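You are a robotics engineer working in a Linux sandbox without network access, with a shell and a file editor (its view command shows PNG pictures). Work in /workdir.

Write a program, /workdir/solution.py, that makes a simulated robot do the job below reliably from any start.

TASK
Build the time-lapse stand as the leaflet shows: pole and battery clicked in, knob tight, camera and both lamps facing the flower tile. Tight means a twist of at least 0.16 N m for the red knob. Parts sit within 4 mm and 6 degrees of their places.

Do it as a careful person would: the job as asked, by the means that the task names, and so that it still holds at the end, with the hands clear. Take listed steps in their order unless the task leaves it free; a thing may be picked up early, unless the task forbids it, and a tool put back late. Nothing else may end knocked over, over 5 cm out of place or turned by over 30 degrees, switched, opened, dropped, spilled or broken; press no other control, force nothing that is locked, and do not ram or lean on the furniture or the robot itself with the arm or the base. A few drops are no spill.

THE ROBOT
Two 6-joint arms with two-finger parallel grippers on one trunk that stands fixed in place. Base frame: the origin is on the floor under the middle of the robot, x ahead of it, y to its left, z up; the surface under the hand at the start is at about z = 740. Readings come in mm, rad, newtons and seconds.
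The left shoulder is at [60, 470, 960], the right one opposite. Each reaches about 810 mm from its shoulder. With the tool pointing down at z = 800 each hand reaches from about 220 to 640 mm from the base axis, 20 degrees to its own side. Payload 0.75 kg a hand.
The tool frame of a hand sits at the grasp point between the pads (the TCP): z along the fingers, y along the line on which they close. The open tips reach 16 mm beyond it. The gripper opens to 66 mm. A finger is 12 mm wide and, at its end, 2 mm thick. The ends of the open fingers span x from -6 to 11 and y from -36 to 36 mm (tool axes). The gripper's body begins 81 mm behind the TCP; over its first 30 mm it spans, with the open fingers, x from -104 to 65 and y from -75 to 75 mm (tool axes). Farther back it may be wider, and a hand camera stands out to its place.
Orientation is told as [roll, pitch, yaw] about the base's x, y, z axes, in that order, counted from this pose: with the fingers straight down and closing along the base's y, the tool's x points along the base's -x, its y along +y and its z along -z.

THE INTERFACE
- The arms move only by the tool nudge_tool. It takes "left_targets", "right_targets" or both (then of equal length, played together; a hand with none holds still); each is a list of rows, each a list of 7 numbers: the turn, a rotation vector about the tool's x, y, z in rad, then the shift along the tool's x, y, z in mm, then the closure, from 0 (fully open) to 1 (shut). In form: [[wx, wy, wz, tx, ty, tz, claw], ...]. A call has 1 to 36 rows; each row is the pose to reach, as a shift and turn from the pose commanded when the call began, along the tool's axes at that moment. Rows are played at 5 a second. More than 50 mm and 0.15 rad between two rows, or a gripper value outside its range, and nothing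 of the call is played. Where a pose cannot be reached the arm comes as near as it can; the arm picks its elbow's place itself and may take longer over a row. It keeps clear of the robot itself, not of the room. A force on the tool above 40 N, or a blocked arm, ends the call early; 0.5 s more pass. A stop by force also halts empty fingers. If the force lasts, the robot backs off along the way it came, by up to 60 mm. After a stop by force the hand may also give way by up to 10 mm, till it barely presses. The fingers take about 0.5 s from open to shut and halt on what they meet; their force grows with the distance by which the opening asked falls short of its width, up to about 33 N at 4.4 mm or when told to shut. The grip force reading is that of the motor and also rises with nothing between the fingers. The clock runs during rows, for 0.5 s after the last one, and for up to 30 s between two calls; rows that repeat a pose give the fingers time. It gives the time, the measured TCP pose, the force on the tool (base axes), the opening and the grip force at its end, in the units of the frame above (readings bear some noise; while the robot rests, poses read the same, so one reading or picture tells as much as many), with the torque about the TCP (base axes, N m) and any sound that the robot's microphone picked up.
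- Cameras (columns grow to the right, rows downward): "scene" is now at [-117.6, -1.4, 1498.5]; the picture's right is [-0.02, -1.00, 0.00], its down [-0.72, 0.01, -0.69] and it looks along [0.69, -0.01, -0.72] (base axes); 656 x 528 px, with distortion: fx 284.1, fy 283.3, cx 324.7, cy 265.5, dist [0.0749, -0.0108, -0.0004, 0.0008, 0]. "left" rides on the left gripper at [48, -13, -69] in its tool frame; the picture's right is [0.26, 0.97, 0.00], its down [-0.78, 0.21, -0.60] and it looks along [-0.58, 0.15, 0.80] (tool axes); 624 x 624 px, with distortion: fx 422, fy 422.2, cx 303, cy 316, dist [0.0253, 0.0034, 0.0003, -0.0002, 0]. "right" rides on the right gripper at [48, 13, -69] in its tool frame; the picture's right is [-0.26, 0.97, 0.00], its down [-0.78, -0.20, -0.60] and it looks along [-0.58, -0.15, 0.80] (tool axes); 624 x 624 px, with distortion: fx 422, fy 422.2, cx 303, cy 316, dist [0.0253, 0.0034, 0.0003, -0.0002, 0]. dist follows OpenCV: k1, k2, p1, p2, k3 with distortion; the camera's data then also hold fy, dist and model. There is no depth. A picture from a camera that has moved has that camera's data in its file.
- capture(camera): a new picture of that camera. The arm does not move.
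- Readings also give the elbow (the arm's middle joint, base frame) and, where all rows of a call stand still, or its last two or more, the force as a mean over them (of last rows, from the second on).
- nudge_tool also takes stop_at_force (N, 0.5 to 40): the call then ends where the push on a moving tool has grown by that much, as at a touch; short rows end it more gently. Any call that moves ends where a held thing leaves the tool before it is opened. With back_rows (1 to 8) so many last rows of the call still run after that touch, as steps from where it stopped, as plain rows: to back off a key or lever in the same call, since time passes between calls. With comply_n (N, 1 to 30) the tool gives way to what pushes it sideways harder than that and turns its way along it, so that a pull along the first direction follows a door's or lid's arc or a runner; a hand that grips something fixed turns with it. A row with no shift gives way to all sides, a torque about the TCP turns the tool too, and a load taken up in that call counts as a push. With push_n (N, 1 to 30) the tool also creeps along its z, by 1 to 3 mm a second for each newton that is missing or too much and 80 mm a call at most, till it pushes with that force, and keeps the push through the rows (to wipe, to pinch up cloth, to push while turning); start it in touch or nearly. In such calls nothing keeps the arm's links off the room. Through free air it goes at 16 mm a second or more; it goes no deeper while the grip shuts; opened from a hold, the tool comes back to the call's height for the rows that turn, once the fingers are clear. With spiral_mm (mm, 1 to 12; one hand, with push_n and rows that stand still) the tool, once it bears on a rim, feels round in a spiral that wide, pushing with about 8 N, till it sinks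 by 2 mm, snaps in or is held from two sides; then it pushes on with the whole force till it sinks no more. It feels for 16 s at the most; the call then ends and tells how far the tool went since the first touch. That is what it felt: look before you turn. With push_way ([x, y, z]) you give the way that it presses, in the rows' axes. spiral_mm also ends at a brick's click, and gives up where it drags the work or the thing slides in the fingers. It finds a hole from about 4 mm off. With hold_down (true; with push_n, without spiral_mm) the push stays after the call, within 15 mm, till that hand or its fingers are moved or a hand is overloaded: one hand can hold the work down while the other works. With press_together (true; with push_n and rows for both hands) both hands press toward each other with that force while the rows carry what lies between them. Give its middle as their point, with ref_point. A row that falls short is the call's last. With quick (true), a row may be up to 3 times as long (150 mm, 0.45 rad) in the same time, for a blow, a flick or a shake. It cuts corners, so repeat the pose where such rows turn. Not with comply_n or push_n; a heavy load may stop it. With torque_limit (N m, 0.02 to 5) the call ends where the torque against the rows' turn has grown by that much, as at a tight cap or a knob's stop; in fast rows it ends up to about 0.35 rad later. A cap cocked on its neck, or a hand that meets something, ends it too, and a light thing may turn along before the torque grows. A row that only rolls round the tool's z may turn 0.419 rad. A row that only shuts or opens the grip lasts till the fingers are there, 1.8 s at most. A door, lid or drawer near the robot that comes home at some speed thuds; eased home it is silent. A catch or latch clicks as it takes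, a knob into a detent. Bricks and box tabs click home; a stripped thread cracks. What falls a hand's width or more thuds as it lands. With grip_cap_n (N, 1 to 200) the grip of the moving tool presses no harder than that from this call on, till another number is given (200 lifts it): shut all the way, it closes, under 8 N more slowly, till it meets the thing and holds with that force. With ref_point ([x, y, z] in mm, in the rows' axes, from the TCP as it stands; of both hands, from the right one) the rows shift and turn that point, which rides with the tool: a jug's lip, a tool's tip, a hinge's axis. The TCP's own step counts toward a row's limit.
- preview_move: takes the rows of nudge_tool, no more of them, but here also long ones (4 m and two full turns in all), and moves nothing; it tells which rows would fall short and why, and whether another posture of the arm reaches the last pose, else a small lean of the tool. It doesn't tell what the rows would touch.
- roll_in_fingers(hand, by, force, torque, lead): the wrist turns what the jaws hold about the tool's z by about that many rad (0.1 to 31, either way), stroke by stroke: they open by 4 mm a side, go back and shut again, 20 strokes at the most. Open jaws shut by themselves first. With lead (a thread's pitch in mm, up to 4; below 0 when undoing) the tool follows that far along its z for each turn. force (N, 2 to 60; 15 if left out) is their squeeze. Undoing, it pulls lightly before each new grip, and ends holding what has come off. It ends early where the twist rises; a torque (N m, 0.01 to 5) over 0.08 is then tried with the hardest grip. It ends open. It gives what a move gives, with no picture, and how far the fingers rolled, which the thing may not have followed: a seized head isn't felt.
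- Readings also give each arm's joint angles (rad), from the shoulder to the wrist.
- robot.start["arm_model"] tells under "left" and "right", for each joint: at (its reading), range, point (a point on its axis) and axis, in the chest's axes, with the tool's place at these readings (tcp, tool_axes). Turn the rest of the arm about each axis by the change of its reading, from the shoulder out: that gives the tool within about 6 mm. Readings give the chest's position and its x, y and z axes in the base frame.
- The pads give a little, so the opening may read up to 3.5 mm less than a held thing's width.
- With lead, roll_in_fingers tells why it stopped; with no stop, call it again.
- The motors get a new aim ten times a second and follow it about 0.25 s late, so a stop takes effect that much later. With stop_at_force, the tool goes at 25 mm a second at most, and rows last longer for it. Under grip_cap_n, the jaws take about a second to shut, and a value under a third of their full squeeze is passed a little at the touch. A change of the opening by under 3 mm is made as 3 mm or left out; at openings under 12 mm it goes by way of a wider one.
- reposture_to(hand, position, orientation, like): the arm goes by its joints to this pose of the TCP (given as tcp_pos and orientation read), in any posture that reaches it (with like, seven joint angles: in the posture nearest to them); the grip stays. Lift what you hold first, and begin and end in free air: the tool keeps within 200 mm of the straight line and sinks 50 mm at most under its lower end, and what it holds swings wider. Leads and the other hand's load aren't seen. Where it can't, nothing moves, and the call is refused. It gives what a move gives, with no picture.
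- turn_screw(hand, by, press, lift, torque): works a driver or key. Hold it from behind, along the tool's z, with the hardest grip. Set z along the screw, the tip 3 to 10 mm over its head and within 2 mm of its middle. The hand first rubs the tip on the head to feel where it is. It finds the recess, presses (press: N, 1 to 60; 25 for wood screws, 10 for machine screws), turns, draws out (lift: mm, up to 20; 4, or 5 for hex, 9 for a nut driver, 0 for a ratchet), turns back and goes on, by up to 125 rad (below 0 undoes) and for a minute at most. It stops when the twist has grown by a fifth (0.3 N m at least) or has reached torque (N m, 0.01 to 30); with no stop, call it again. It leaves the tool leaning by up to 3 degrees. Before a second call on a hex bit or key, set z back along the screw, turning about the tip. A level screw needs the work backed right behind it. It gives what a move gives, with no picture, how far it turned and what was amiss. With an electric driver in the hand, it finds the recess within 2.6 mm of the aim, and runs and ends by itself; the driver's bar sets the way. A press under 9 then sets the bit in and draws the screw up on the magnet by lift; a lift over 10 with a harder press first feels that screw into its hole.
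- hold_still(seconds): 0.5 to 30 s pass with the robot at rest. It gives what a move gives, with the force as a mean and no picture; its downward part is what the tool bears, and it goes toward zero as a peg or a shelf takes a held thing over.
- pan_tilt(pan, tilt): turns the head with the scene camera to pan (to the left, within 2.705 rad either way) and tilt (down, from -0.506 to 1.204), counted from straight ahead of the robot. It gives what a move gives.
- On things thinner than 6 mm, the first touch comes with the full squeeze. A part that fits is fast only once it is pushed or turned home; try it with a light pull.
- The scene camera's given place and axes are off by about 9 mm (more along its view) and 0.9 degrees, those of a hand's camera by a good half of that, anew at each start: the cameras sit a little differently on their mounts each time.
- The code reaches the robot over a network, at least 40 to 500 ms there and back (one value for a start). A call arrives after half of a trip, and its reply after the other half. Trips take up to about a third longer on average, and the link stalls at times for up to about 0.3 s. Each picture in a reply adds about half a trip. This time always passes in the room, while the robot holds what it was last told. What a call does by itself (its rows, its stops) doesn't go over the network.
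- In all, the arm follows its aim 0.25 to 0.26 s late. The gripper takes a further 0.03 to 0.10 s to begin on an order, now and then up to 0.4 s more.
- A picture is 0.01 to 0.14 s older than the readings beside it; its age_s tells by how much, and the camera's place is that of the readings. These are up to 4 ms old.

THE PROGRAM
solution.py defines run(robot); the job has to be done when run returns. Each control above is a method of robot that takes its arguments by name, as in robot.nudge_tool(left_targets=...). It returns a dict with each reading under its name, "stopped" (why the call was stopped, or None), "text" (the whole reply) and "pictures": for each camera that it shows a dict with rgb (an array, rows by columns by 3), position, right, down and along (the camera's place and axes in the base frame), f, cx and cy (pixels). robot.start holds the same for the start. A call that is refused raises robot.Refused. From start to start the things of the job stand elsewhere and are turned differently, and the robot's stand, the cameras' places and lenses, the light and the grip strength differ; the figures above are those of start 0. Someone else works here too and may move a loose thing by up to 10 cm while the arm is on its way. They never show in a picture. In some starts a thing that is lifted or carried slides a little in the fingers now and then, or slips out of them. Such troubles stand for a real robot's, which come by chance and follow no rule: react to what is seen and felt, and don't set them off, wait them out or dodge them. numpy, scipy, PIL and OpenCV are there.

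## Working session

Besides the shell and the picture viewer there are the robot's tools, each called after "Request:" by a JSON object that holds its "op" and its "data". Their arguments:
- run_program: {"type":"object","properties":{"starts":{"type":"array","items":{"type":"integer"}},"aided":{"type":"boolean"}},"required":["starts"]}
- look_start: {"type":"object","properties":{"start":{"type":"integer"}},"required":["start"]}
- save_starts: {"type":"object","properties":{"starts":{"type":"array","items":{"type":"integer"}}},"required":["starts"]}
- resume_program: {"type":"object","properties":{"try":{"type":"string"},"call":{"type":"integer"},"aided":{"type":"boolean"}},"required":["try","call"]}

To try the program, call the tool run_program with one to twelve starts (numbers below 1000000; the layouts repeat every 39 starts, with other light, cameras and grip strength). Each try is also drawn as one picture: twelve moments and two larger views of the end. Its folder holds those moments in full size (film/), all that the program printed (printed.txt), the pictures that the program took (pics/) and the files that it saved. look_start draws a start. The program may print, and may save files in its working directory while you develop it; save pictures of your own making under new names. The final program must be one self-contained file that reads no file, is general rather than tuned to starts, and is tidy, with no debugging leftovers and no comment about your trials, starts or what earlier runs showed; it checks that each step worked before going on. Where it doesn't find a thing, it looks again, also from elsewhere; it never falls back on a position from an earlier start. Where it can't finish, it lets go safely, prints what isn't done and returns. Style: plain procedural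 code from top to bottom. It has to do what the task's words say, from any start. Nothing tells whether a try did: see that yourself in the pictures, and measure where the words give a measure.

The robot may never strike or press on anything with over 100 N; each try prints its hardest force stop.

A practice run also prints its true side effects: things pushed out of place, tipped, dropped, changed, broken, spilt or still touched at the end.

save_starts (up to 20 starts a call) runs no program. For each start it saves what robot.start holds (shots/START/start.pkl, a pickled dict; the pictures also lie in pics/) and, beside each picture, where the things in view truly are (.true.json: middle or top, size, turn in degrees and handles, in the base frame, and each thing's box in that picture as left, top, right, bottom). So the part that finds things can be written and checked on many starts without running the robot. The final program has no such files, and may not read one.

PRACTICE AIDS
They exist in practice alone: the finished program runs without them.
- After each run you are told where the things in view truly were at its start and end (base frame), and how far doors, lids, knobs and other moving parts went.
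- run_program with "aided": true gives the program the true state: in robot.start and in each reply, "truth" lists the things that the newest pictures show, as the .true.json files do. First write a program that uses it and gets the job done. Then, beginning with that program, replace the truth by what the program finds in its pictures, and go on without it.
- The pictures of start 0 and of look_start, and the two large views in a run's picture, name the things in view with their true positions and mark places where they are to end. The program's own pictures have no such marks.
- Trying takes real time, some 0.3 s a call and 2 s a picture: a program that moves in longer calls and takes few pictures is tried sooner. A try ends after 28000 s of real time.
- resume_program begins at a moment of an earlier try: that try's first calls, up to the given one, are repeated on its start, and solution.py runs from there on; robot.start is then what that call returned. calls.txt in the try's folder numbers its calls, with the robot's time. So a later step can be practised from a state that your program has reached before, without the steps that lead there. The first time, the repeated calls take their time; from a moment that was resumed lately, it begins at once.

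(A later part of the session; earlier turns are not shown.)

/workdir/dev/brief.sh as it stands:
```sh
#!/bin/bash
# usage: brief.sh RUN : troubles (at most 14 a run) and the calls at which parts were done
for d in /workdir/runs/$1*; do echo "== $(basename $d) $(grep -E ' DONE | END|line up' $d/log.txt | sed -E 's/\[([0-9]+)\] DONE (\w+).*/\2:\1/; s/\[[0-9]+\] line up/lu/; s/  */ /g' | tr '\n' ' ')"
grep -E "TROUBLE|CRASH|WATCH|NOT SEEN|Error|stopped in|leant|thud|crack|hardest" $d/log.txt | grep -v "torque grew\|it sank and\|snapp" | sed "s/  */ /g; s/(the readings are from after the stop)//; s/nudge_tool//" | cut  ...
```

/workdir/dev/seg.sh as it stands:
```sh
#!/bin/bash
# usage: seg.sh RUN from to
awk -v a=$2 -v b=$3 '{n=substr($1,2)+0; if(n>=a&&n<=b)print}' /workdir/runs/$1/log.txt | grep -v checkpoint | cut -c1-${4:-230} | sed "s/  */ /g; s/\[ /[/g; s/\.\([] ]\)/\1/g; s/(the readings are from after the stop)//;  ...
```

Request:
{"op": "run_program", "data": {"starts": [65,66,67,70,72,74,75,76]}}

```text
start 65: the program ran to its end; ended at 1151 s after 665 calls; force stops 0; side effects: none; picture: runs/061_start65/film.png
truly, at the start (base frame, mm): stand base middle [482.0, 59.0, 763.0], turned -2.0 degrees; flower tile middle [331.0, -227.0, 753.0], turned 154.0 degrees; camera boom middle [398.0, -111.0, 765.0], turned -97.0 degrees; counterweight middle [361.0, 354.0, 756.0], turned 54.0 degrees; little camera middle [600.0, -250.0, 758.0], turned 111.0 degrees; little lamp middle [520.0, 284.0, 755.0], turned 117.0 degrees; little lamp middle [424.0, 193.0, 753.0], turned -87.0 degrees; orange battery middle [434.0, 360.0, 759.0], turned 145.0 degrees; square pole middle [528.0, 345.0, 833.0], turned -90.0 degrees; red knob middle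 [371.0, 288.0, 758.0], turned -148.0 degrees; boom and camera board middle [458.0, -215.0, 748.0], turned -90.0 degrees; pole and lamp board middle [458.0, 300.0, 750.0], turned -90.0 degrees
truly, at the end (base frame, mm): stand base middle [389.0, 40.0, 763.0], turned -5.0 degrees; flower tile middle [386.0, 1.0, 768.0], turned -5.0 degrees; camera boom middle [391.0, 72.0, 919.0], turned -6.0 degrees; counterweight middle [400.0, 156.0, 921.0], turned 17.0 degrees; little camera middle [383.0, 0.0, 912.0], turned 175.0 degrees; little lamp middle [290.0, 8.0, 814.0], turned 85.0 degrees; little lamp middle [481.0, -8.0, 814.0], turned -95.0 degrees; orange battery middle [472.0, 98.0, 778.0], turned -4.0 degrees; square pole middle [394.0, 105.0, 847.0], turned -95.0 degrees; red knob middle [394.0, 105.0, 937.0], turned 100.0 degrees; pole and lamp board middle [458.0, 300.0, 750.0], turned -90.0 degrees; boom and camera board middle [458.0, -215.0, 748.0], turned -90.0 degrees
A step failed and is made good: the fingers do not get round the lamp.
A step failed and is made good: no free way for the left arm.
A step failed and is made good: no free way for the left arm.
The stand is built.

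start 66: the program ran to its end; ended at 1367 s after 698 calls; force stops 0; side effects: none; picture: runs/061_start66/film.png
truly, at the start (base frame, mm): stand base middle [473.0, -55.0, 763.0], turned -90.0 degrees; flower tile middle [328.0, -408.0, 753.0], turned -37.0 degrees; camera boom middle [379.0, -242.0, 765.0], turned 99.0 degrees; counterweight middle [382.0, 235.0, 756.0], turned -93.0 degrees; little camera middle [536.0, -409.0, 765.0], turned 71.0 degrees; little lamp middle [547.0, 113.0, 761.0], turned 87.0 degrees; little lamp middle [442.0, 166.0, 755.0], turned 116.0 degrees; orange battery middle [401.0, 283.0, 759.0], turned -178.0 degrees; square pole middle [537.0, 228.0, 833.0], turned -93.0 degrees; red knob middle [379.0, 183.0, 758.0], turned -3.0 degrees; boom and camera board middle [458.0, -315.0, 748.0], turned -90.0 degrees; pole and lamp board middle [465.0, 186.0, 750.0], turned -93.0 degrees; camera stand leaflet middle [769.0, -156.0, 873.0], turned -93.0 degrees
truly, at the end (base frame, mm): stand base middle [353.0, -60.0, 763.0], turned -85.0 degrees; flower tile middle [312.0, -64.0, 768.0], turned -175.0 degrees; camera boom middle [386.0, -57.0, 919.0], turned -86.0 degrees; counterweight middle [470.0, -51.0, 920.0], turned -98.0 degrees; little camera middle [314.0, -62.0, 912.0], turned -86.0 degrees; little lamp middle [321.0, -158.0, 814.0], turned -175.0 degrees; little lamp middle [305.0, 32.0, 814.0], turned 5.0 degrees; orange battery middle [424.0, -132.0, 778.0], turned -86.0 degrees; square pole middle [418.0, -54.0, 847.0], turned -86.0 degrees; red knob middle [418.0, -54.0, 937.0], turned 94.0 degrees; boom and camera board middle [458.0, -315.0, 748.0], turned -90.0 degrees
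A step failed and is made good: the right arm was stopped on its way: stopped in row 5 (right hand): the held thing left the tool; the commanded pose is now the measured one.
The stand is built.

start 67: the program ran to its end; ended at 1848 s after 967 calls; force stops 0; side effects: none; picture: runs/061_start67/film.png
truly, at the start (base frame, mm): stand base middle [459.0, 46.0, 763.0], turned -92.0 degrees; flower tile middle [344.0, -307.0, 754.0], turned 93.0 degrees; camera boom middle [429.0, -183.0, 765.0], turned -81.0 degrees; counterweight middle [379.0, 374.0, 756.0], turned 137.0 degrees; little camera middle [547.0, -286.0, 765.0], turned 45.0 degrees; little lamp middle [561.0, 244.0, 753.0], turned -2.0 degrees; little lamp middle [446.0, 250.0, 800.0], turned -90.0 degrees; orange battery middle [468.0, 367.0, 759.0], turned 112.0 degrees; square pole middle [528.0, 345.0, 833.0], turned -90.0 degrees; red knob middle [388.0, 301.0, 758.0], turned 18.0 degrees; pole and lamp board middle [458.0, 300.0, 750.0], turned -90.0 degrees; boom and camera board middle [435.0, -235.0, 748.0], turned -81.0 degrees
truly, at the end (base frame, mm): stand base middle [377.0, 39.0, 763.0], turned -78.0 degrees; flower tile middle [339.0, 32.0, 768.0], turned 12.0 degrees; camera boom middle [409.0, 46.0, 919.0], turned -78.0 degrees; counterweight middle [492.0, 63.0, 920.0], turned 60.0 degrees; little camera middle [339.0, 32.0, 913.0], turned 102.0 degrees; little lamp middle [318.0, 124.0, 814.0], turned 12.0 degrees; little lamp middle [358.0, -62.0, 814.0], turned -168.0 degrees; orange battery middle [457.0, -23.0, 779.0], turned 102.0 degrees; square pole middle [441.0, 53.0, 847.0], turned -78.0 degrees; red knob middle [441.0, 53.0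, 937.0], turned -77.0 degrees; pole and lamp board middle [461.0, 298.0, 750.0], turned -89.0 degrees; boom and camera board middle [435.0, -235.0, 748.0], turned -81.0 degrees
A step failed and is made good: the boom is not where it was.
The stand is built.

start 70: the program ran to its end; ended at 1794 s after 983 calls; force stops 1, the hardest at 40 N; side effects: none; picture: runs/061_start70/film.png
truly, at the start (base frame, mm): stand base middle [510.0, -7.0, 763.0], turned -89.0 degrees; flower tile middle [327.0, -332.0, 753.0], turned -148.0 degrees; camera boom middle [461.0, -213.0, 765.0], turned -90.0 degrees; counterweight middle [406.0, 273.0, 756.0], turned -173.0 degrees; little camera middle [567.0, -329.0, 765.0], turned 1.0 degrees; little lamp middle [551.0, 234.0, 762.0], turned 142.0 degrees; little lamp middle [446.0, 200.0, 800.0], turned -90.0 degrees; orange battery middle [465.0, 341.0, 759.0], turned -129.0 degrees; square pole middle [528.0, 295.0, 833.0], turned -90.0 degrees; red knob middle [392.0, 160.0, 758.0], turned 104.0 degrees; pole and lamp board middle [458.0, 250.0, 750.0], turned -90.0 degrees; boom and camera board middle [458.0, -265.0, 748.0], turned -90.0 degrees
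truly, at the end (base frame, mm): stand base middle [343.0, -20.0, 763.0], turned -89.0 degrees; flower tile middle [304.0, -21.0, 768.0], turned 1.0 degrees; camera boom middle [376.0, -19.0, 919.0], turned -90.0 degrees; counterweight middle [461.0, -19.0, 920.0], turned 160.0 degrees; little camera middle [304.0, -20.0, 912.0], turned -90.0 degrees; little lamp middle [302.0, 74.0, 814.0], turned 4.0 degrees; little lamp middle [305.0, -117.0, 814.0], turned -179.0 degrees; orange battery middle [410.0, -97.0, 778.0], turned 92.0 degrees; red knob middle [408.0, -19.0, 937.0], turned -149.0 degrees; boom and camera board middle [458.0, -265.0, 748.0], turned -90.0 degrees; pole and lamp board middle [457.0, 250.0, 750.0], turned -90.0 degrees
A step failed and is made good: no free way for the left arm.
A step failed and is made good: the right arm was stopped: stopped in row 7 (right hand): the held thing left the tool; the commanded pose is now the measured one.
A step failed and is made good: the left camera has no free view of [460. -14. 909.].
The stand is built.

start 72: the program ran to its end; ended at 1080 s after 603 calls; force stops 0; side effects: none; picture: runs/061_start72/film.png
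truly, at the start (base frame, mm): stand base middle [459.0, -60.0, 763.0], turned 94.0 degrees; flower tile middle [289.0, -413.0, 754.0], turned 165.0 degrees; camera boom middle [393.0, -285.0, 765.0], turned 70.0 degrees; counterweight middle [527.0, 130.0, 756.0], turned -16.0 degrees; little camera middle [669.0, -344.0, 758.0], turned -25.0 degrees; little lamp middle [414.0, 230.0, 755.0], turned -29.0 degrees; little lamp middle [362.0, 114.0, 755.0], turned 63.0 degrees; orange battery middle [495.0, 289.0, 759.0], turned 11.0 degrees; square pole middle [489.0, 245.0, 833.0], turned -91.0 degrees; red knob middle [312.0, 268.0, 758.0], turned -44.0 degrees; pole and lamp board middle [418.0, 201.0, 750.0], turned -91.0 degrees; boom and camera board middle [384.0, -340.0, 748.0], turned -102.0 degrees; camera stand leaflet middle [726.0, 52.0, 873.0], turned -83.0 degrees
truly, at the end (base frame, mm): stand base middle [459.0, -60.0, 763.0], turned 94.0 degrees; flower tile middle [499.0, -56.0, 768.0], turned 4.0 degrees; camera boom middle [426.0, -62.0, 919.0], turned 94.0 degrees; counterweight middle [341.0, -68.0, 920.0], turned -30.0 degrees; little camera middle [498.0, -56.0, 913.0], turned -86.0 degrees; little lamp middle [492.0, 38.0, 814.0], turned 4.0 degrees; little lamp middle [505.0, -152.0, 814.0], turned -176.0 degrees; orange battery middle [388.0, 14.0, 778.0], turned 93.0 degrees; square pole middle [394.0, -64.0, 847.0], turned -86.0 degrees; red knob middle [394.0, -64.0, 937.0], turned -147.0 degrees; boom and camera board middle [384.0, -340.0, 748.0], turned -102.0 degrees; pole and lamp board middle [418.0, 201.0, 750.0], turned -91.0 degrees
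The stand is built.

start 74: the program ran to its end; ended at 2119 s after 1196 calls; force stops 0; side effects: none; picture: runs/061_start74/film.png
truly, at the start (base frame, mm): stand base middle [556.0, -13.0, 763.0], turned 175.0 degrees; flower tile middle [385.0, -347.0, 754.0], turned 63.0 degrees; camera boom middle [521.0, -181.0, 765.0], turned -92.0 degrees; counterweight middle [422.0, 247.0, 756.0], turned 75.0 degrees; little camera middle [619.0, -356.0, 764.0], turned -146.0 degrees; little lamp middle [576.0, 200.0, 800.0], turned -90.0 degrees; little lamp middle [591.0, 339.0, 760.0], turned -156.0 degrees; orange battery middle [492.0, 341.0, 759.0], turned 160.0 degrees; square pole middle [578.0, 295.0, 833.0], turned -90.0 degrees; red knob middle [426.0, 179.0, 758.0], turned -149.0 degrees; boom and camera board middle [508.0, -265.0, 748.0], turned -90.0 degrees; pole and lamp board middle [508.0, 250.0, 750.0], turned -90.0 degrees
truly, at the end (base frame, mm): stand base middle [446.0, 12.0, 763.0], turned -171.0 degrees; flower tile middle [440.0, 53.0, 768.0], turned -81.0 degrees; camera boom middle [451.0, -20.0, 919.0], turned -171.0 degrees; counterweight middle [464.0, -103.0, 920.0], turned -32.0 degrees; little camera middle [440.0, 51.0, 912.0], turned 9.0 degrees; little lamp middle [534.0, 67.0, 814.0], turned -82.0 degrees; little lamp middle [345.0, 37.0, 814.0], turned 99.0 degrees; orange battery middle [379.0, -64.0, 778.0], turned 9.0 degrees; square pole middle [456.0, -52.0, 847.0], turned -81.0 degrees; red knob middle [456.0, -52.0, 937.0], turned 6.0 degrees
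A step failed and is made good: no free way for the left arm.
A step failed and is made good: the knob is not where it was.
A step failed and is made good: the knob is not where it was.
A step failed and is made good: the knob is not where it was.
A step failed and is made good: the left arm cannot follow a straight line there.
A step failed and is made good: the left camera has no free view of [468. -99. 909.].
A step failed and is made good: the left arm cannot follow a straight line there.
A step failed and is made good: the left arm cannot follow a straight line there.
A step failed and is made good: the left arm cannot follow a straight line there.
A step failed and is made good: the left arm cannot follow a straight line there.
The stand is built.

start 75: the program ran to its end; ended at 1648 s after 770 calls; force stops 0; side effects: none; picture: runs/061_start75/film.png
truly, at the start (base frame, mm): stand base middle [483.0, -37.0, 763.0], turned -175.0 degrees; flower tile middle [301.0, -373.0, 753.0], turned -10.0 degrees; camera boom middle [388.0, -227.0, 765.0], turned -98.0 degrees; counterweight middle [314.0, 323.0, 756.0], turned -23.0 degrees; little camera middle [578.0, -354.0, 758.0], turned 118.0 degrees; little lamp middle [463.0, 246.0, 755.0], turned -60.0 degrees; little lamp middle [340.0, 181.0, 754.0], turned -15.0 degrees; orange battery middle [301.0, 263.0, 759.0], turned 169.0 degrees; square pole middle [474.0, 295.0, 833.0], turned -86.0 degrees; red knob middle [517.0, 134.0, 757.0], turned 16.0 degrees; boom and camera board middle [377.0, -278.0, 748.0], turned -98.0 degrees; pole and lamp board middle [407.0, 245.0, 750.0], turned -86.0 degrees
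truly, at the end (base frame, mm): stand base middle [366.0, -13.0, 763.0], turned -172.0 degrees; flower tile middle [361.0, 28.0, 768.0], turned -82.0 degrees; camera boom middle [371.0, -45.0, 919.0], turned -172.0 degrees; counterweight middle [382.0, -127.0, 921.0], turned -162.0 degrees; little camera middle [361.0, 28.0, 912.0], turned -172.0 degrees; little lamp middle [455.0, 41.0, 814.0], turned -82.0 degrees; little lamp middle [266.0, 14.0, 814.0], turned 98.0 degrees; orange battery middle [298.0, -87.0, 779.0], turned 8.0 degrees; square pole middle [375.0, -77.0, 847.0], turned -82.0 degrees; red knob middle [375.0, -77.0, 937.0], turned -171.0 degrees; boom and camera board middle [377.0, -278.0, 748.0], turned -98.0 degrees; pole and lamp board middle [406.0, 247.0, 750.0], turned -86.0 degrees
A step failed and is made good: the right hand is blocked.
A step failed and is made good: the left camera has no free view of [ 382. -127.  910.].
The stand is built.

start 76: the program ran to its end; ended at 1207 s after 644 calls; force stops 0; side effects: none; picture: runs/061_start76/film.png
truly, at the start (base frame, mm): stand base middle [492.0, -45.0, 763.0], turned -172.0 degrees; flower tile middle [342.0, -418.0, 752.0], turned -88.0 degrees; camera boom middle [485.0, -269.0, 765.0], turned -93.0 degrees; counterweight middle [394.0, 271.0, 756.0], turned 45.0 degrees; little camera middle [609.0, -410.0, 761.0], turned -175.0 degrees; little lamp middle [499.0, 290.0, 755.0], turned 106.0 degrees; little lamp middle [458.0, 141.0, 800.0], turned -84.0 degrees; orange battery middle [451.0, 235.0, 764.0], turned -84.0 degrees; square pole middle [530.0, 243.0, 833.0], turned -84.0 degrees; red knob middle [395.0, 141.0, 758.0], turned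 -83.0 degrees; boom and camera board middle [479.0, -321.0, 748.0], turned -93.0 degrees; pole and lamp board middle [465.0, 192.0, 750.0], turned -84.0 degrees
truly, at the end (base frame, mm): stand base middle [394.0, -103.0, 763.0], turned 175.0 degrees; flower tile middle [398.0, -63.0, 768.0], turned 175.0 degrees; camera boom middle [390.0, -135.0, 919.0], turned 176.0 degrees; counterweight middle [384.0, -220.0, 921.0], turned -174.0 degrees; little camera middle [395.0, -63.0, 912.0], turned 176.0 degrees; little lamp middle [302.0, -55.0, 814.0], turned 84.0 degrees; little lamp middle [492.0, -72.0, 814.0], turned -96.0 degrees; orange battery middle [310.0, -161.0, 778.0], turned 175.0 degrees; square pole middle [388.0, -168.0, 847.0], turned -95.0 degrees; red knob middle [388.0, -168.0, 937.0], turned -150.0 degrees; boom and camera board middle [479.0, -321.0, 748.0], turned -93.0 degrees
The stand is built.
```

```bash
cd /workdir; dev/brief.sh 061 170 20
```

```text
== 061_start65 battery:139 tile:165 lamp:251 lamp:331 pole:365 boom:398 knob:572 camera:597 weight:626 lu [-3.2 -2.9] lu [-1.2 -1.9] [665] END 
[179] TROUBLE the fingers do not get round the lamp
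[265] TROUBLE no free way for the left arm
[268] TROUBLE no free way for the left arm
== 061_start66 battery:156 tile:185 lamp:264 lamp:320 pole:349 boom:399 knob:606 camera:630 weight:689 lu [-1.4 -1.8] [698] END 
[362]  {} | stopped in row 5 (right hand): the held thing left the tool; 
[362] TROUBLE the right arm was stopped on its way: stopped in row 5 (right hand): the held thing left the tool; the commanded pose is now the measured one
== 061_start67 battery:157 tile:191 lamp:248 lamp:295 pole:330 boom:376 knob:899 camera:930 weight:958 lu [-0.6 -0.4] [967] END 
[337] TROUBLE the boom is not where it was
== 061_start70 battery:225 tile:251 lamp:289 lamp:363 pole:394 boom:448 knob:875 camera:903 weight:973 lu [-0.5 -0.9] [983] END 
[186]  {} | stopped in row 3 (left hand): the force on the tool passed its limit at 40 N ; 
[301] TROUBLE no free way for the left arm
[405]  {} | stopped in row 7 (right hand): the held thing left the tool; 
[405] TROUBLE the right arm was stopped: stopped in row 7 (right hand): the held thing left the tool; the commanded pose is now the measured one
[932] TROUBLE the left camera has no free view of [460. -14. 909.]
== 061_start72 battery:115 tile:151 lamp:211 lamp:239 pole:279 boom:311 knob:527 camera:556 weight:590 lu [1.6 1.4] [603] END 
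== 061_start74 battery:120 tile:148 lamp:193 lamp:250 pole:289 boom:318 knob:1025 camera:1073 weight:1183 lu [-0.7 -1.5] [1196] END 
[204] TROUBLE no free way for the left arm
[324] TROUBLE the knob is not where it was
[395]  {} | heard: thud
[402] TROUBLE the knob is not where it was
[488]  {} | heard: thud
[495] TROUBLE the knob is not where it was
[1097] TROUBLE the left arm cannot follow a straight line there
[1162] TROUBLE the left camera has no free view of [468. -99. 909.]
[1164] TROUBLE the left arm cannot follow a straight line there
[1166] TROUBLE the left arm cannot follow a straight line there
[1168] TROUBLE the left arm cannot follow a straight line there
[1170] TROUBLE the left arm cannot follow a straight line there
== 061_start75 battery:130 tile:176 lamp:279 lamp:332 pole:371 boom:399 knob:628 camera:653 weight:744 lu [-4.1 -4.7] lu [-1.6 -2.2] [770] END 
[137] TROUBLE the right hand is blocked
[692] TROUBLE the left camera has no free view of [ 382. -127. 910.]
== 061_start76 battery:182 tile:213 lamp:244 lamp:271 pole:298 boom:325 knob:518 camera:570 weight:618 lu [2.2 1.9] lu [1.4 1. ] [644] END 
```

```bash
cd /workdir; grep -E "plan|or move|TROUBLE|DONE|put down|pull|line up|turn |NOT SEEN" runs/061_start74/log.txt | sed "s/  */ /g" | cut -c1-170 | awk '/DONE boom/{p=1} p'
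```

```text
[318] DONE boom [453. -14. 919.] yaw -170 tilt 0
[322] plan knob [427. 185. 758.] yaw 31 tilt 2 13.81 l w35 z22 37>37 to [ 343. -151.]; r w35 z27 22>22 to [459. -45.]S
[324] TROUBLE the knob is not where it was
[332] plan knob [472. 212. 758.] yaw 89 tilt 4 17.91 l w35 z26 3>0 to [482. 417.]; l w35 z27 37>37 to [ 357. -163.]; r w35 z27 22>22 to [459. -44.]S
[332] or move weight [423. 253. 756.] yaw 35 tilt 1 21.44 l w38 z19 0>0 to [457. 471.]
[346] put down knob [ 0.1 0.1 -0.1 -1.6 -0.2 -0.2]
[353] plan knob [479. 418. 752.] yaw 17 tilt 1 15.24 l w35 z27 36>37 to [ 354. -143.]; r w35 z27 22>22 to [459. -44.]S
[370] put down knob [-0.8 -0.1 -0.2 0.4 -3.7 0.1]
[378] plan knob [ 355. -147. 752.] yaw 163 tilt 0 8.21 r w35 z27 22>22 to [459. -45.]S
[402] TROUBLE the knob is not where it was
[426] plan knob [ 527. -140. 757.] yaw 149 tilt 90 20.77 r w39 z11 30>29 to [ 390. -415.]; r w39 z26 37>52 to [ 431. -225.]; r w35 z27 22>22 to [460. -45.]S
[439] put down knob [ 0. 0.8 -0.1 -3.5 0.5 -0.6]
[446] plan knob [ 384. -403. 757.] yaw -172 tilt 90 15.81 r w39 z26 37>52 to [ 427. -278.]; r w35 z27 22>22 to [460. -45.]S
[460] put down knob [-0.1 0.1 -0. -0. 0.3 -0.4]
[467] plan knob [ 427. -278. 758.] yaw 52 tilt 1 9.48 r w35 z27 21>22 to [460. -45.]S
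[495] TROUBLE the knob is not where it was
[519] plan knob [549. -41. 778.] yaw -83 tilt 90 29.97 r w24 z12 45>45 to [ 431. -328.]; r w39 z26 37>52 to [ 405. -391.]; r w35 z27 22>22 to [460. -46.]S
[533] put down knob [-0.2 0.4 -0.2 -0.3 -0.6 -0.3]
[540] plan knob [ 434. -317. 763.] yaw 160 tilt 90 18.61 r w39 z26 37>52 to [ 403. -461.]; r w35 z27 22>22 to [460. -46.]S
[555] put down knob [-0.2 0.3 -0.1 -1.2 -0.2 0.8]
[562] plan knob [ 402. -461. 752.] yaw -23 tilt 1 10.57 r w35 z27 21>22 to [460. -46.]S
[590] turn 0 right 14.88 [ 0.1 -0.9 9.7]
[603] turn 1 right 15.03 [-0.3 -1.1 5.5]
[617] turn 2 right 14.95 [-0.2 -0.9 7.1]
[628] turn 3 right 15.0 [-0.3 -0.9 5.8]
[641] turn 4 right 22.5 [-0.2 -0.7 6.1]
[652] turn 5 right 15.03 [-0.2 -0.9 5.3]
[666] turn 6 right 14.99 [-0.2 -1. 5.7]
[680] turn 7 right 14.97 [-0.3 -1. 5.1]
[692] turn 8 right 14.99 [ 0.2 -0.5 5.4]
[703] turn 9 right 15.0 [-0.2 -1.1 4.5]
[716] turn 10 right 22.49 [-0.3 -1.1 4.2]
[729] turn 11 right 14.95 [ 0.3 -0.1 5.2]
[740] turn 12 right 15.05 [0.9 0.3 3.5]
[752] turn 13 right 15.07 [0.6 0. 2.4]
[767] turn 14 right 15.02 [ 0.8 -0. 3.4]
[781] turn 15 right 15.05 [ 0.7 -0.1 2.1]
[794] turn 16 right 22.48 [0.9 0.4 3.9]
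[807] turn 17 right 14.92 [ 0.4 -0.4 4.5]
[823] turn 18 right 14.94 [1. 0.3 3.6]
[834] turn 19 right 15.0 [1.3 0.7 3.3]
[847] turn 20 right 15.02 [0.9 0.2 1.8]
[859] turn 21 right 14.99 [1.1 0.4 2.8]
[873] turn 22 right 22.54 [0.8 0.1 1.2]
[885] turn 23 right 14.94 [ 0.6 -0.4 2.8]
[901] turn 24 right 14.99 [1.2 0.5 2.2]
[915] turn 25 right 14.97 [0.9 0.2 1.5]
[928] turn 26 right 14.97 [1.2 0.1 1.5]
[941] turn 27 right 15.0 [1.2 0.5 1.5]
[953] turn 28 right 22.5 [1. 0.4 1.2]
[965] turn 29 right 14.93 [ 0.6 -0.1 1.3]
[978] turn 30 right 37.64 [ 0.9 0.1 -0.1]
[992] turn 31 right 37.54 [0.8 0. 0.6]
[1005] turn 32 right 37.6 [ 0.8 0. -0.1]
[1017] turn 33 right 15.0 [ 1.1 -0. -0.7]
[1025] DONE knob [460. -46. 934.] yaw -55 tilt 0
[1029] plan camera [ 624. -350. 764.] yaw -145 tilt 0 16.11 r w40 z36 14>15 to [ 340. -129.]; l w56 z36 22>22 to [442. 58.]S
[1043] put down camera [-0.1 0.3 0.1 -0.6 -2. 0.1]
[1050] plan camera [ 339. -131. 758.] yaw 4 tilt 0 11.28 l w56 z36 22>22 to [442. 58.]S
[1073] DONE camera [442. 58. 913.] yaw 9 tilt 0
[1077] plan weight [424. 253. 756.] yaw 36 tilt 0 9.67 l w38 z20 45>45 to [466. -98.]S
[1097] TROUBLE the left arm cannot follow a straight line there
[1106] put down weight [-0.1 0.1 -0.5 -0.7 0. -0.6]
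[1115] plan weight [429. 294. 756.] yaw -153 tilt 0 10.47 l w38 z20 45>44 to [467. -98.]S
[1162] TROUBLE the left camera has no free view of [468. -99. 909.]
[1164] TROUBLE the left arm cannot follow a straight line there
[1166] TROUBLE the left arm cannot follow a straight line there
[1168] TROUBLE the left arm cannot follow a straight line there
[1170] TROUBLE the left arm cannot follow a straight line there
[1183] DONE weight [467. -98. 920.] yaw -111 tilt 0
[1188] line up [-0.7 -1.5]
```

```bash
cd /workdir; dev/seg.sh 061_start74 378 403 200 | grep -v travel; echo; dev/seg.sh 061_start74 467 496 200| grep -v travel; echo; dev/seg.sh 061_start74 562 620 200| grep -v travel
```

```text
[378] plan knob [355 -147 752] yaw 163 tilt 0 8.21 r w35 z27 22>22 to [459 -45]S
[380] seen knob 0.92 79 [-0.3 0.2 0.3 0.3 -0.4 -0 ]
[381] settle [-0.1 -0.1 0 -1 0.7 -0.6] [-3.4 -4.5 3.1]
[382] settle [-0.1 -0.1 0 -0.2 -0.1 1.1] [-3.3 -3.9 3.7]
[383] closed right 35.3 32.7 [-0.1 -0.1 0 -0.2 -0.1 1.1]
[385] grip knob 0.86 73 [-0 1.1 0 -0.2 -0.1 -0.9]
[387] grip knob 0.83 73 [-0 -0.2 -0 0.2 -0 -0.1]
[387] holder boom 0.81 174 [-1.2 -0.4 0.4 0.9 0.8 -1.2]
[389] hover 0 [0.2 -0.3 -0.3 0.6 -0.2 3.5]
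[390] sunk {} -0.6 [0 0.2 0.3 -0.4 1.1 0.6] [-0.9 -1 2.3] [0 0 0] [0 0 0]
[393] stroke 1 59.92 [2.1 -0.9 0.1] [-5.4 -7 0.5] [0.22, -0.06, 0.08] 32.7
[395] nudge_tool {} | heard: thud
[400] last fit 0.26 0.02 84.0
[402] TROUBLE the knob is not where it was

[467] plan knob [427 -278 758] yaw 52 tilt 1 9.48 r w35 z27 21>22 to [460 -45]S
[470] seen knob 0.88 80 [0.2 -0.8 0.2 -0.2 -0.2 0.1]
[471] settle [0.1 -0.1 0 0.6 1.9 1.1] [1.2 -0.8 2.8]
[472] settle [-0 -0.1 -0.1 0.1 -0.3 -0.3] [1.2 -0.4 2.8]
[473] settle [-0.1 0.1 -0 -0.1 -0.2 0.3] [0.9 0 2.5]
[474] closed right 35.3 32.7 [-0.1 0.1 -0 -0.1 -0.2 0.3]
[476] grip knob 0.83 73 [-0 0.3 0 1 -0.1 -1.5]
[478] grip knob 0.82 73 [0 -1.1 -0 0.3 0.1 0 ]
[478] holder boom 0.79 160 [-0.3 -0.1 0.2 0.1 1.2 0.6]
[482] hover 1 [0.2 -0.1 -0.1 -0.1 -0.6 2.4]
[483] sunk {} 0.4 [0.1 0.2 0.2 0.4 1.3 -0.4] [-4 -3.9 1.4] [0 0 0] [0 0 0]
[486] stroke 1 60.05 [1.8 -1.4 -0.2] [-6.8 -8.2 -0.2] [0.21, -0.07, 0.09] 32.7
[488] nudge_tool {} | heard: thud
[493] last fit 0.27 0.02 84.0
[495] TROUBLE the knob is not where it was

[562] plan knob [402 -461 752] yaw -23 tilt 1 10.57 r w35 z27 21>22 to [460 -46]S
[564] seen knob 0.92 79 [0.7 0.8 0.7 0 1 -0.2]
[565] settle [0.1 -0.1 -0.1 0.9 0.1 0.4] [1 -0.8 2.9]
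[566] settle [0.1 -0.2 0.2 0.7 0.9 0.6] [1.1 -0.4 2.9]
[567] closed right 35.3 32.7 [0.1 -0.2 0.2 0.7 0.9 0.6]
[569] grip knob 0.8 73 [-0 0.2 -0 1.5 -0.1 -1.3]
[571] grip knob 0.83 73 [0 0.3 0 0.1 0 -0.1]
[571] holder boom 0.79 154 [-0.3 -0.2 0.2 0.1 1.2 0.7]
[573] hover 0 [0.1 0.1 -0.1 0.7 -0.3 0.3]
[574] sunk {} 0.9 [-0.1 0 -0.1 -0.4 -0 -0.9] [-4.2 -3.8 -0.3] [0 0 0] [0 0 0]
[577] stroke 1 60.35 [-0.2 -0.8 -2.6] [-6.9 -10.2 -1.8] [0.52, -0.08, 0.1] 32.7
[584] seen knob 0.91 79 [-0.1 0.1 -0.4 -0.3 -0.8 -2.2]
[585] settle [0.2 -0 0.1 0.7 0.5 3.7] [0.6 0.9 3.4]
[586] settle [0.1 -0.1 -0 0.8 0.2 0.6] [-1 -1.8 2 ]
[587] settle [-0.1 0 0.3 -0.9 1 -0.1] [0.8 -0.4 3.4]
[588] settle [-0.2 -0 -0 0.1 -0.2 -2 ] [0.2 0.6 1.8]
[589] settle [0.1 -0.4 -0.1 0.2 0.1 0.8] [-4.1 -3 1.1]
[590] closed right 35.3 33.0 [0.1 -0.4 -0.1 0.2 0.1 0.8]
[590] turn 0 right 14.88 [0.1 -0.9 9.7]
[591] stroke 1 59.84 [0.7 -0.1 -0.4] [-10.1 -10.6 -0.1] [0.26, 0.11, 0.1] 33.0
[598] seen knob 0.88 78 [0 0 -0.2 -0.5 -0.3 2.1]
[599] settle [0.1 -0.3 0.1 0.9 0.9 2 ] [1 1.4 2.7]
[600] settle [0.1 -0.3 0.3 -0.4 1.7 0.7] [1 -0.4 2.3]
[601] settle [0.2 -0 -0.1 0.7 0 4.4] [3.4 2.4 2.7]
[602] settle [0 -0.1 -0.2 1.2 -1.2 -0.2] [-2.3 -2.7 1.8]
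[603] closed right 35.3 33.0 [0 -0.1 -0.2 1.2 -1.2 -0.2]
[603] turn 1 right 15.03 [-0.3 -1.1 5.5]
[604] stroke 1 59.84 [0.3 0 -0.2] [-11 -12.4 -5 ] [0.18, 0.11, 0.09] 33.0
[611] seen knob 0.9 78 [-0 0 -0.2 -0.9 -0.4 -0 ]
[612] settle [0.3 -0.3 -0.1 2.1 0.8 3.9] [-3.8 -3.5 0.7]
[613] settle [-0.1 0 -0.1 1.9 0.5 -0.1] [1.4 0.3 2.2]
[614] settle [0.3 -0.2 -0.1 1.4 0.1 1.4] [-5.3 -5.7 -1.3]
[615] settle [-0.3 0.4 0.3 -3.7 -0.7 -2.2] [1 0.5 3 ]
[616] settle [0.1 -0.1 -0.1 -0.3 1.1 1.1] [1.7 1.1 3.3]
[617] closed right 35.3 33.0 [0.1 -0.1 -0.1 -0.3 1.1 1.1]
[617] turn 2 right 14.95 [-0.2 -0.9 7.1]
[618] stroke 1 59.88 [0.4 0.1 -0.2] [-11.2 -13.3 -0.3] [0.22, 0.01, 0.08] 33.0
```

```bash
cd /workdir; dev/seg.sh 061_start74 1077 1190 200 | grep -v travel; echo ======; dev/seg.sh 061_start75 653 745 200| grep -v travel; echo =====; dev/seg.sh 061_start70 903 975 200| grep -v travel
```

```text
[1077] plan weight [424 253 756] yaw 36 tilt 0 9.67 l w38 z20 45>45 to [466 -98]S
[1080] seen weight 0.92 112 [-0.1 -0.1 -0.1 -0.7 -0.4 -0.7]
[1081] settle [0.1 0 0 1.9 1.8 1.5] [1.2 -1.5 2.5]
[1082] settle [-0.2 0.1 -0.1 0.2 0.3 0.4] [1.4 -1.6 2.2]
[1083] settle [0.2 -0.1 0.1 -1.5 -1.7 -0.6] [0.4 -0.7 2.4]
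[1084] settle [-0.3 -0.2 -0.1 1.5 -0.6 -0.1] [1.2 -1.5 2.5]
[1085] settle [-0.1 -0 0.3 1.1 -1.3 2.2] [1.1 -3.1 1.7]
[1086] closed left 38 34.8 [-0.1 -0 0.3 1.1 -1.3 2.2]
[1088] grip weight 0.96 101 [0 0.3 -0 3.6 0.2 -3.4]
[1090] grip weight 0.92 100 [-0 0 0 0 -0 -0]
[1090] holder boom 0.91 43 [-0.1 -0 -1.5 2.7 -0.5 -0.7]
[1092] hover 0 [-0 -0.4 0.1 0.7 0.5 5 ]
[1093] sunk {} -0.5 [-0.1 0.2 -0.2 -0.1 -0.5 0.5] [-5.7 4 0.6] [0 0 0] [0 0 0]
[1094] nudge_tool {'push_n': 2, 'spiral_mm': 3} | the left went: [3.6, 1.7, -26.2] / stopped in row 2 (left hand): it sank and bears again, or is held from two sides; 
[1094] sunk {'spiral_mm': 3} 26.2 [-0.5 0.9 -0.3 -2.6 2.3 -26.2] [-11.8 12.9 -2.2]
[1097] grip weight 0.57 98 [-0 10.1 0 0.7 -0 3.1]
[1097] in? [-5.4 9.7 -0.6 -3.3 0.5 -29.2]
[1097] TROUBLE the left arm cannot follow a straight line there
[1102] grip weight 0.98 100 [0 -9.3 -0 -0.3 0 -3.3]
[1103] settle [0.1 0.2 0.1 -0.8 0.3 1.9] [-4.5 0.2 1.7]
[1106] put down weight [-0.1 0.1 -0.5 -0.7 0 -0.6]
[1115] plan weight [429 294 756] yaw -153 tilt 0 10.47 l w38 z20 45>44 to [467 -98]S
[1117] seen weight 0.82 111 [-0.1 0.1 -0.1 -0.1 -0.1 -0.3]
[1118] settle [0.2 -0.3 0.1 2.2 0.5 3.1] [3.1 -0.4 1.1]
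[1119] settle [-0.1 0.1 0 -0.4 -0.5 -1.2] [2.3 0.5 2.5]
[1120] settle [-0.2 0.1 0.2 0.2 0.3 0 ] [2.3 -0.6 2 ]
[1121] closed left 38 37.5 [-0.2 0.1 0.2 0.2 0.3 0 ]
[1123] grip weight 0.98 103 [-0 0.1 0 0.6 -0.1 -0.4]
[1125] grip weight 0.91 103 [-0 0.1 0 0 -0 -0 ]
[1125] holder boom 0.92 45 [-0.1 0 0.6 1.1 -0.5 -0.7]
[1127] hover 0 [-0.2 -0.2 0.1 0.6 0.7 2.5]
[1128] sunk {} 0.2 [-0.7 0.2 -0 0 -2.3 -0.2] [2 -1.4 5.6] [0 0 0] [0 0 0]
[1129] nudge_tool {'push_n': 2, 'spiral_mm': 3} | the left went: [-3.0, 3.4, -25.8] / stopped in row 2 (left hand): it sank and bears again, or is held from two sides; 
[1129] sunk {'spiral_mm': 3} 25.8 [-0.3 0.2 -0.7 -1.8 -3.1 -25.8] [-10.7 10.4 -3.3]
[1132] grip weight 0.54 92 [0 12.9 -0.1 -5.2 0.1 14.8]
[1132] in? [-0 12.9 -0.9 7.7 -4 -32.9]
[1134] grip weight 0.95 103 [-0 -12.3 0.1 8.2 -0 -13.4]
[1134] holder boom None
[1136] holder boom 0.93 21 [0 -0 -2.3 1.4 0.7 0 ]
[1139] hover 0 [-0.6 -0.7 -0 0.2 0.3 12.4]
[1140] sunk {} 28.3 [-0.4 0.1 -0.5 -0.1 -0 -28.3] [9.7 -8.9 5.8] [0 0 0] [0 -1.2 0 ]
[1143] grip weight 0.59 96 [0 11.5 -0 -3.8 0.1 10.3]
[1143] in? [0.1 10.8 -0.6 5.6 -0.6 -31.1]
[1145] grip weight 0.96 103 [-0 -10.4 0 5.4 -0.1 -9.3]
[1145] holder boom None
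[1147] holder boom 0.77 46 [-0 -0.1 -2.1 1.8 1.3 -0.4]
[1156] hover 3 [0.3 0 0 0.3 0.4 -1.9]
[1157] sunk {} 17.7 [-0.5 -0.2 -0.3 -0.2 0.9 -17.7] [1.5 -1.2 1.3] [1 1 0] [-0.1 -1.2 0 ]
[1160] grip weight 0.59 103 [0 -4.1 -0 -13.6 -0.1 -11.4]
[1160] in? [0.1 -4.4 -0.6 1.3 -1.7 -5.4]
[1162] grip weight 0.94 103 [0 3.9 -0 14.3 0.1 10.6]
[1162] holder boom None
[1162] TROUBLE the left camera has no free view of [468 -99 909]
[1164] TROUBLE the left arm cannot follow a straight line there
[1166] TROUBLE the left arm cannot follow a straight line there
[1168] TROUBLE the left arm cannot follow a straight line there
[1170] TROUBLE the left arm cannot follow a straight line there
[1183] holder boom 0.85 134 [-0 -0 -0.2 1 0.4 -1.4]
[1183] sits? weight 0.88 0.91 81.2
[1183] sits weight 0.88 81 [0.3 -0 -0.1 0.5 0.3 2.6]
[1183] DONE weight [467 -98 920] yaw -111 tilt 0
[1188] holder base 0.94 340 [-0 -0 -0 0 0.1 0.2]
[1188] holder base 0.85 372 [-0 -0 -0 0.2 -0.2 0.1]
[1188] line up [-0.7 -1.5]
[1190] holder base 0.86 331 [-0 -0 -0 -0.1 0 -0.1]
[1190] sits? tile 0.9 0.62 98.2
[1190] sits tile 0.9 98 [-0.1 -0 0 0.3 -0.5 -0.6]
[1190] holder boom 0.94 132 [-0.1 -0 -0.2 0.3 -0.8 -2 ]
[1190] sits? camera 0.9 0.88 41.0
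[1190] sits camera 0.9 41 [-0 0 -0.1 -0.6 -1.2 0.2]
[1190] holder base 0.86 331 [-0 0 -0 -0 -0.1 -0.1]
[1190] sits? lamp 0.94 0.63 66.3
[1190] sits lamp 0.94 66 [-0.1 -0 -0.4 -0.1 -0.1 0.1]
[1190] holder base 0.86 329 [-0 0 0 -0 -0.1 -0 ]
[1190] sits? lamp 0.7 0.86 50.2
[1190] sits lamp 0.7 50 [-0.3 0 -1.3 0.6 0.5 -2.8]
[1190] holder boom 0.94 132 [-0.1 -0.1 -0.1 0.3 -0.8 -1.9]
[1190] sits? weight 0.0 0.0 0.0
======
[653] holder boom 0.93 199 [-0.7 0 -0.3 -0.1 -0.6 -1.3]
[653] sits? camera 1.0 0.66 227.28
[653] sits camera 1.0 227 [0.3 0.4 -0.3 -0.4 0.1 1.3]
[653] DONE camera [361 27 913] yaw -172 tilt 0
[657] plan weight [314 326 756] yaw 117 tilt 0 8.28 l w38 z20 45>45 to [382 -128]S
[659] seen weight 0.84 112 [0 0.1 -0.1 0.2 -0.6 -0.5]
[660] settle [-0.3 0 0.1 1.8 -0 -0.4] [0.4 -0.4 2.1]
[661] settle [0 -0.3 -0 1.2 -0.2 -0 ] [0.1 -1.3 2.6]
[662] settle [0 -0 -0.2 0 0.2 -0.2] [0 -0.7 3 ]
[663] closed left 38 34.8 [0 -0 -0.2 0 0.2 -0.2]
[665] grip weight 0.97 96 [0 0.1 -0 0.9 -0 -1.4]
[669] grip weight 0.96 98 [-0 -1.7 0 0.5 0 0.1]
[669] holder boom None
[671] holder boom 0.74 76 [-0 -0.1 -0.3 0 -0.3 -0.3]
[682] hover 4 [0.1 0.4 -0.3 -0.6 0.2 -1.5]
[683] sunk {} 27.3 [-0 -0.1 0.4 0.1 0.4 -27.3] [2.1 -3.2 1.8] [0 0 0] [0 0 0]
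[686] grip weight 0.63 98 [-0.1 -0.9 0.1 -14.1 -0 -14.4]
[686] in? [-0.5 -0.8 0.6 -0.4 0.3 -7.8]
[687] press [-0 -0 -2] [-1.3 2.5 5 ] [-0.09, -0.02, 0.06] [-0.1 0.2 0.2 -0.1 -0.9 -0.5]
[688] press [-0 -0 -5] [3.8 -5.6 9.9] [0.2, 0.15, -0.11] [-0.1 0.2 0 -0.3 -0.9 -0.8]
[689] press [-0 -0 -9] [5 -7.2 13.9] [0.21, 0.05, -0.08] [-0.2 0.1 -0.1 -0.4 -0.7 -0.8]
[690] pressed weight False 19.55
[692] grip weight 0.92 99 [0.1 2 -0.1 14.3 0 14 ]
[692] holder boom None
[692] TROUBLE the left camera has no free view of [382 -127 910]
[697] grip weight 0.97 98 [-0 -0.1 0 0 -0 -0.1]
[698] settle [-0.1 0.1 0.3 -0 -0.6 0.9] [-3.5 1.9 2.7]
[701] put down weight [0.4 0.1 -0 -0.4 1.1 -1 ]
[710] plan weight [330 181 756] yaw -90 tilt 0 8.95 l w38 z20 45>44 to [383 -128]S
[712] seen weight 0.87 112 [0.2 -0.1 -0.1 0.3 0.6 -0.8]
[713] settle [-0.2 0.1 -0.2 0.9 -0.2 1 ] [1.5 -0.2 2.4]
[714] settle [-0.1 -0.3 0.3 0.4 -0.9 0 ] [2.2 0.6 3 ]
[715] closed left 38 36.8 [-0.1 -0.3 0.3 0.4 -0.9 0 ]
[717] grip weight 0.98 100 [-0 -0.3 -0 -1.1 0 0.4]
[719] grip weight 0.93 100 [-0 0.1 0 0 0 -0 ]
[719] holder boom None
[721] holder boom 0.76 98 [-0.1 0 -2 1.6 -0 -0.7]
[730] hover 3 [-0.1 -0.2 -0 -0.2 -0.5 -1.1]
[731] sunk {} 22.4 [-0.1 0.1 0.3 0.1 0.2 -22.4] [0.7 -1.5 1.6] [0 0 0] [0 0 0]
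[734] grip weight 0.43 70 [0 23.3 -0 13.9 -0.1 16.3]
[734] in? [0.2 0.3 0.1 -0.9 0 -27.2]
[735] pressed weight False 0.95
[739] holder boom 0.92 51 [0.1 0 -2.4 1.4 -0.1 -1.2]
[739] sits? weight 0.0 0.0 0.0
[744] holder boom 0.76 195 [-0 -0.1 -2 1 0.9 -1.1]
[744] sits? weight 0.93 0.56 74.16
[744] sits weight 0.93 74 [0 -0.3 -0.1 -0.5 0.2 2 ]
[744] DONE weight [383 -129 920] yaw -52 tilt 0
=====
[903] holder boom 0.82 115 [0.1 -0.1 0.2 0.1 0.2 -1.6]
[903] sits? camera 0.99 0.66 208.84
[903] sits camera 0.99 208 [0.7 -0.5 -0.2 0.7 0.4 0.7]
[903] DONE camera [303 -18 912] yaw -89 tilt 0
[907] plan weight [403 276 756] yaw -21 tilt 0 8.74 l w38 z20 45>44 to [460 -15]S
[910] seen weight 0.87 82 [0.4 -0.3 0.2 -0 1.7 -1.5]
[911] settle [0 -0 -0 -0.1 -2 0.7] [0.9 -2.3 2.4]
[912] settle [-0.2 -0.2 -0.4 0.1 -0.8 0.5] [0.3 -2.1 2.1]
[913] settle [-0 0 -0.1 -0.2 -0.2 0.2] [-0.1 -1.3 1.9]
[914] closed left 38 35.0 [-0 0 -0.1 -0.2 -0.2 0.2]
[916] grip weight 0.97 97 [-0 0.5 0 -0.1 -0.1 -1.3]
[918] grip weight 0.96 97 [0 -0.2 -0 0 -0 -0 ]
[918] holder boom None
[920] holder boom 0.75 176 [0 -0.1 -0.4 0.1 -1.4 -1.2]
[925] hover 1 [-0.1 0.2 0.4 -0.3 0.5 2.4]
[926] sunk {} -2.4 [0.2 -0.3 -0.3 0.3 -0.7 2.4] [0.2 -2.8 2.7] [0 0 0] [0 0 0]
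[927] nudge_tool {'push_n': 2, 'spiral_mm': 3} | the left went: [-1.7, 3.0, -26.4] / stopped in row 2 (left hand): it sank and bears again, or is held from two sides; 
[927] sunk {'spiral_mm': 3} 23.9 [0.9 -0.2 -0.2 -2.6 -1.1 -23.9] [-3.1 8.5 -1.2]
[930] grip weight 0.58 97 [-0 -2.3 0 -15.6 -0 -10.4]
[930] in? [3.2 -0.1 -0.2 -2.6 3.2 -5.7]
[932] grip weight 0.83 98 [0 -1 -0 16 0.1 12.4]
[932] holder boom None
[932] TROUBLE the left camera has no free view of [460 -14 909]
[937] grip weight 0.96 101 [0 -0.1 -0 0.2 -0 -0.3]
[938] settle [-0.1 -0.3 -0.2 0.9 -0.8 2.9] [-5.2 5.5 2.5]
[941] put down weight [-0.2 -0.1 0.1 0.9 -0.2 -1.1]
[950] plan weight [544 116 750] yaw -92 tilt 1 8.64 l w38 z16 30>29 to [460 -14]S
[952] seen weight 0.98 80 [-1.1 -0.3 -0.1 -0.4 -0.3 -0.5]
[953] settle [0 -0.2 -0.2 -0.6 -0.4 0.6] [-6.4 3.2 3 ]
[954] settle [0 -0 0 1 -0.4 0.8] [-7.4 4.3 3.5]
[955] closed left 38 36.9 [0 -0 0 1 -0.4 0.8]
[957] grip weight 0.82 73 [0 -0 0 -2.4 0.1 -0.8]
[960] grip weight 0.89 73 [-0 0.6 -0 -1.2 -0.1 0.2]
[960] holder boom 0.76 129 [0 -0.2 1 -1 -0.8 -1.9]
[962] hover 0 [-0.2 -0.3 0.1 0.1 -0.3 1.9]
[963] sunk {} 25.6 [-0.4 -0.2 -0.3 0 1 -25.6] [10.9 -17.3 2.3] [0 0 0] [0 0 0]
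[966] grip weight 0.91 73 [-0 -0.3 -0 -0 0 0 ]
[966] in? [-0.4 -0.2 -0.3 0.6 -0.1 -25.4]
[967] press [-0 -0 -2] [-8.6 15.2 2.2] [-0.17, 0.04, -0.1] [0.2 -0 0.1 0.7 0.2 -0.4]
[968] press [-0 -0 -5] [-2.7 5.9 8 ] [-0.2, -0.29, -0.06] [0.2 -0 0.1 0.9 0.3 -1.9]
[969] pressed weight False 1.07
[973] holder boom 0.82 156 [-0 -0.1 -0.8 -1.5 -0.3 -1.6]
[973] sits? weight 0.93 0.94 73.16
[973] sits weight 0.93 73 [0.2 -0.4 0.2 0.8 0.3 2.6]
[973] DONE weight [461 -14 919] yaw -29 tilt 0
```

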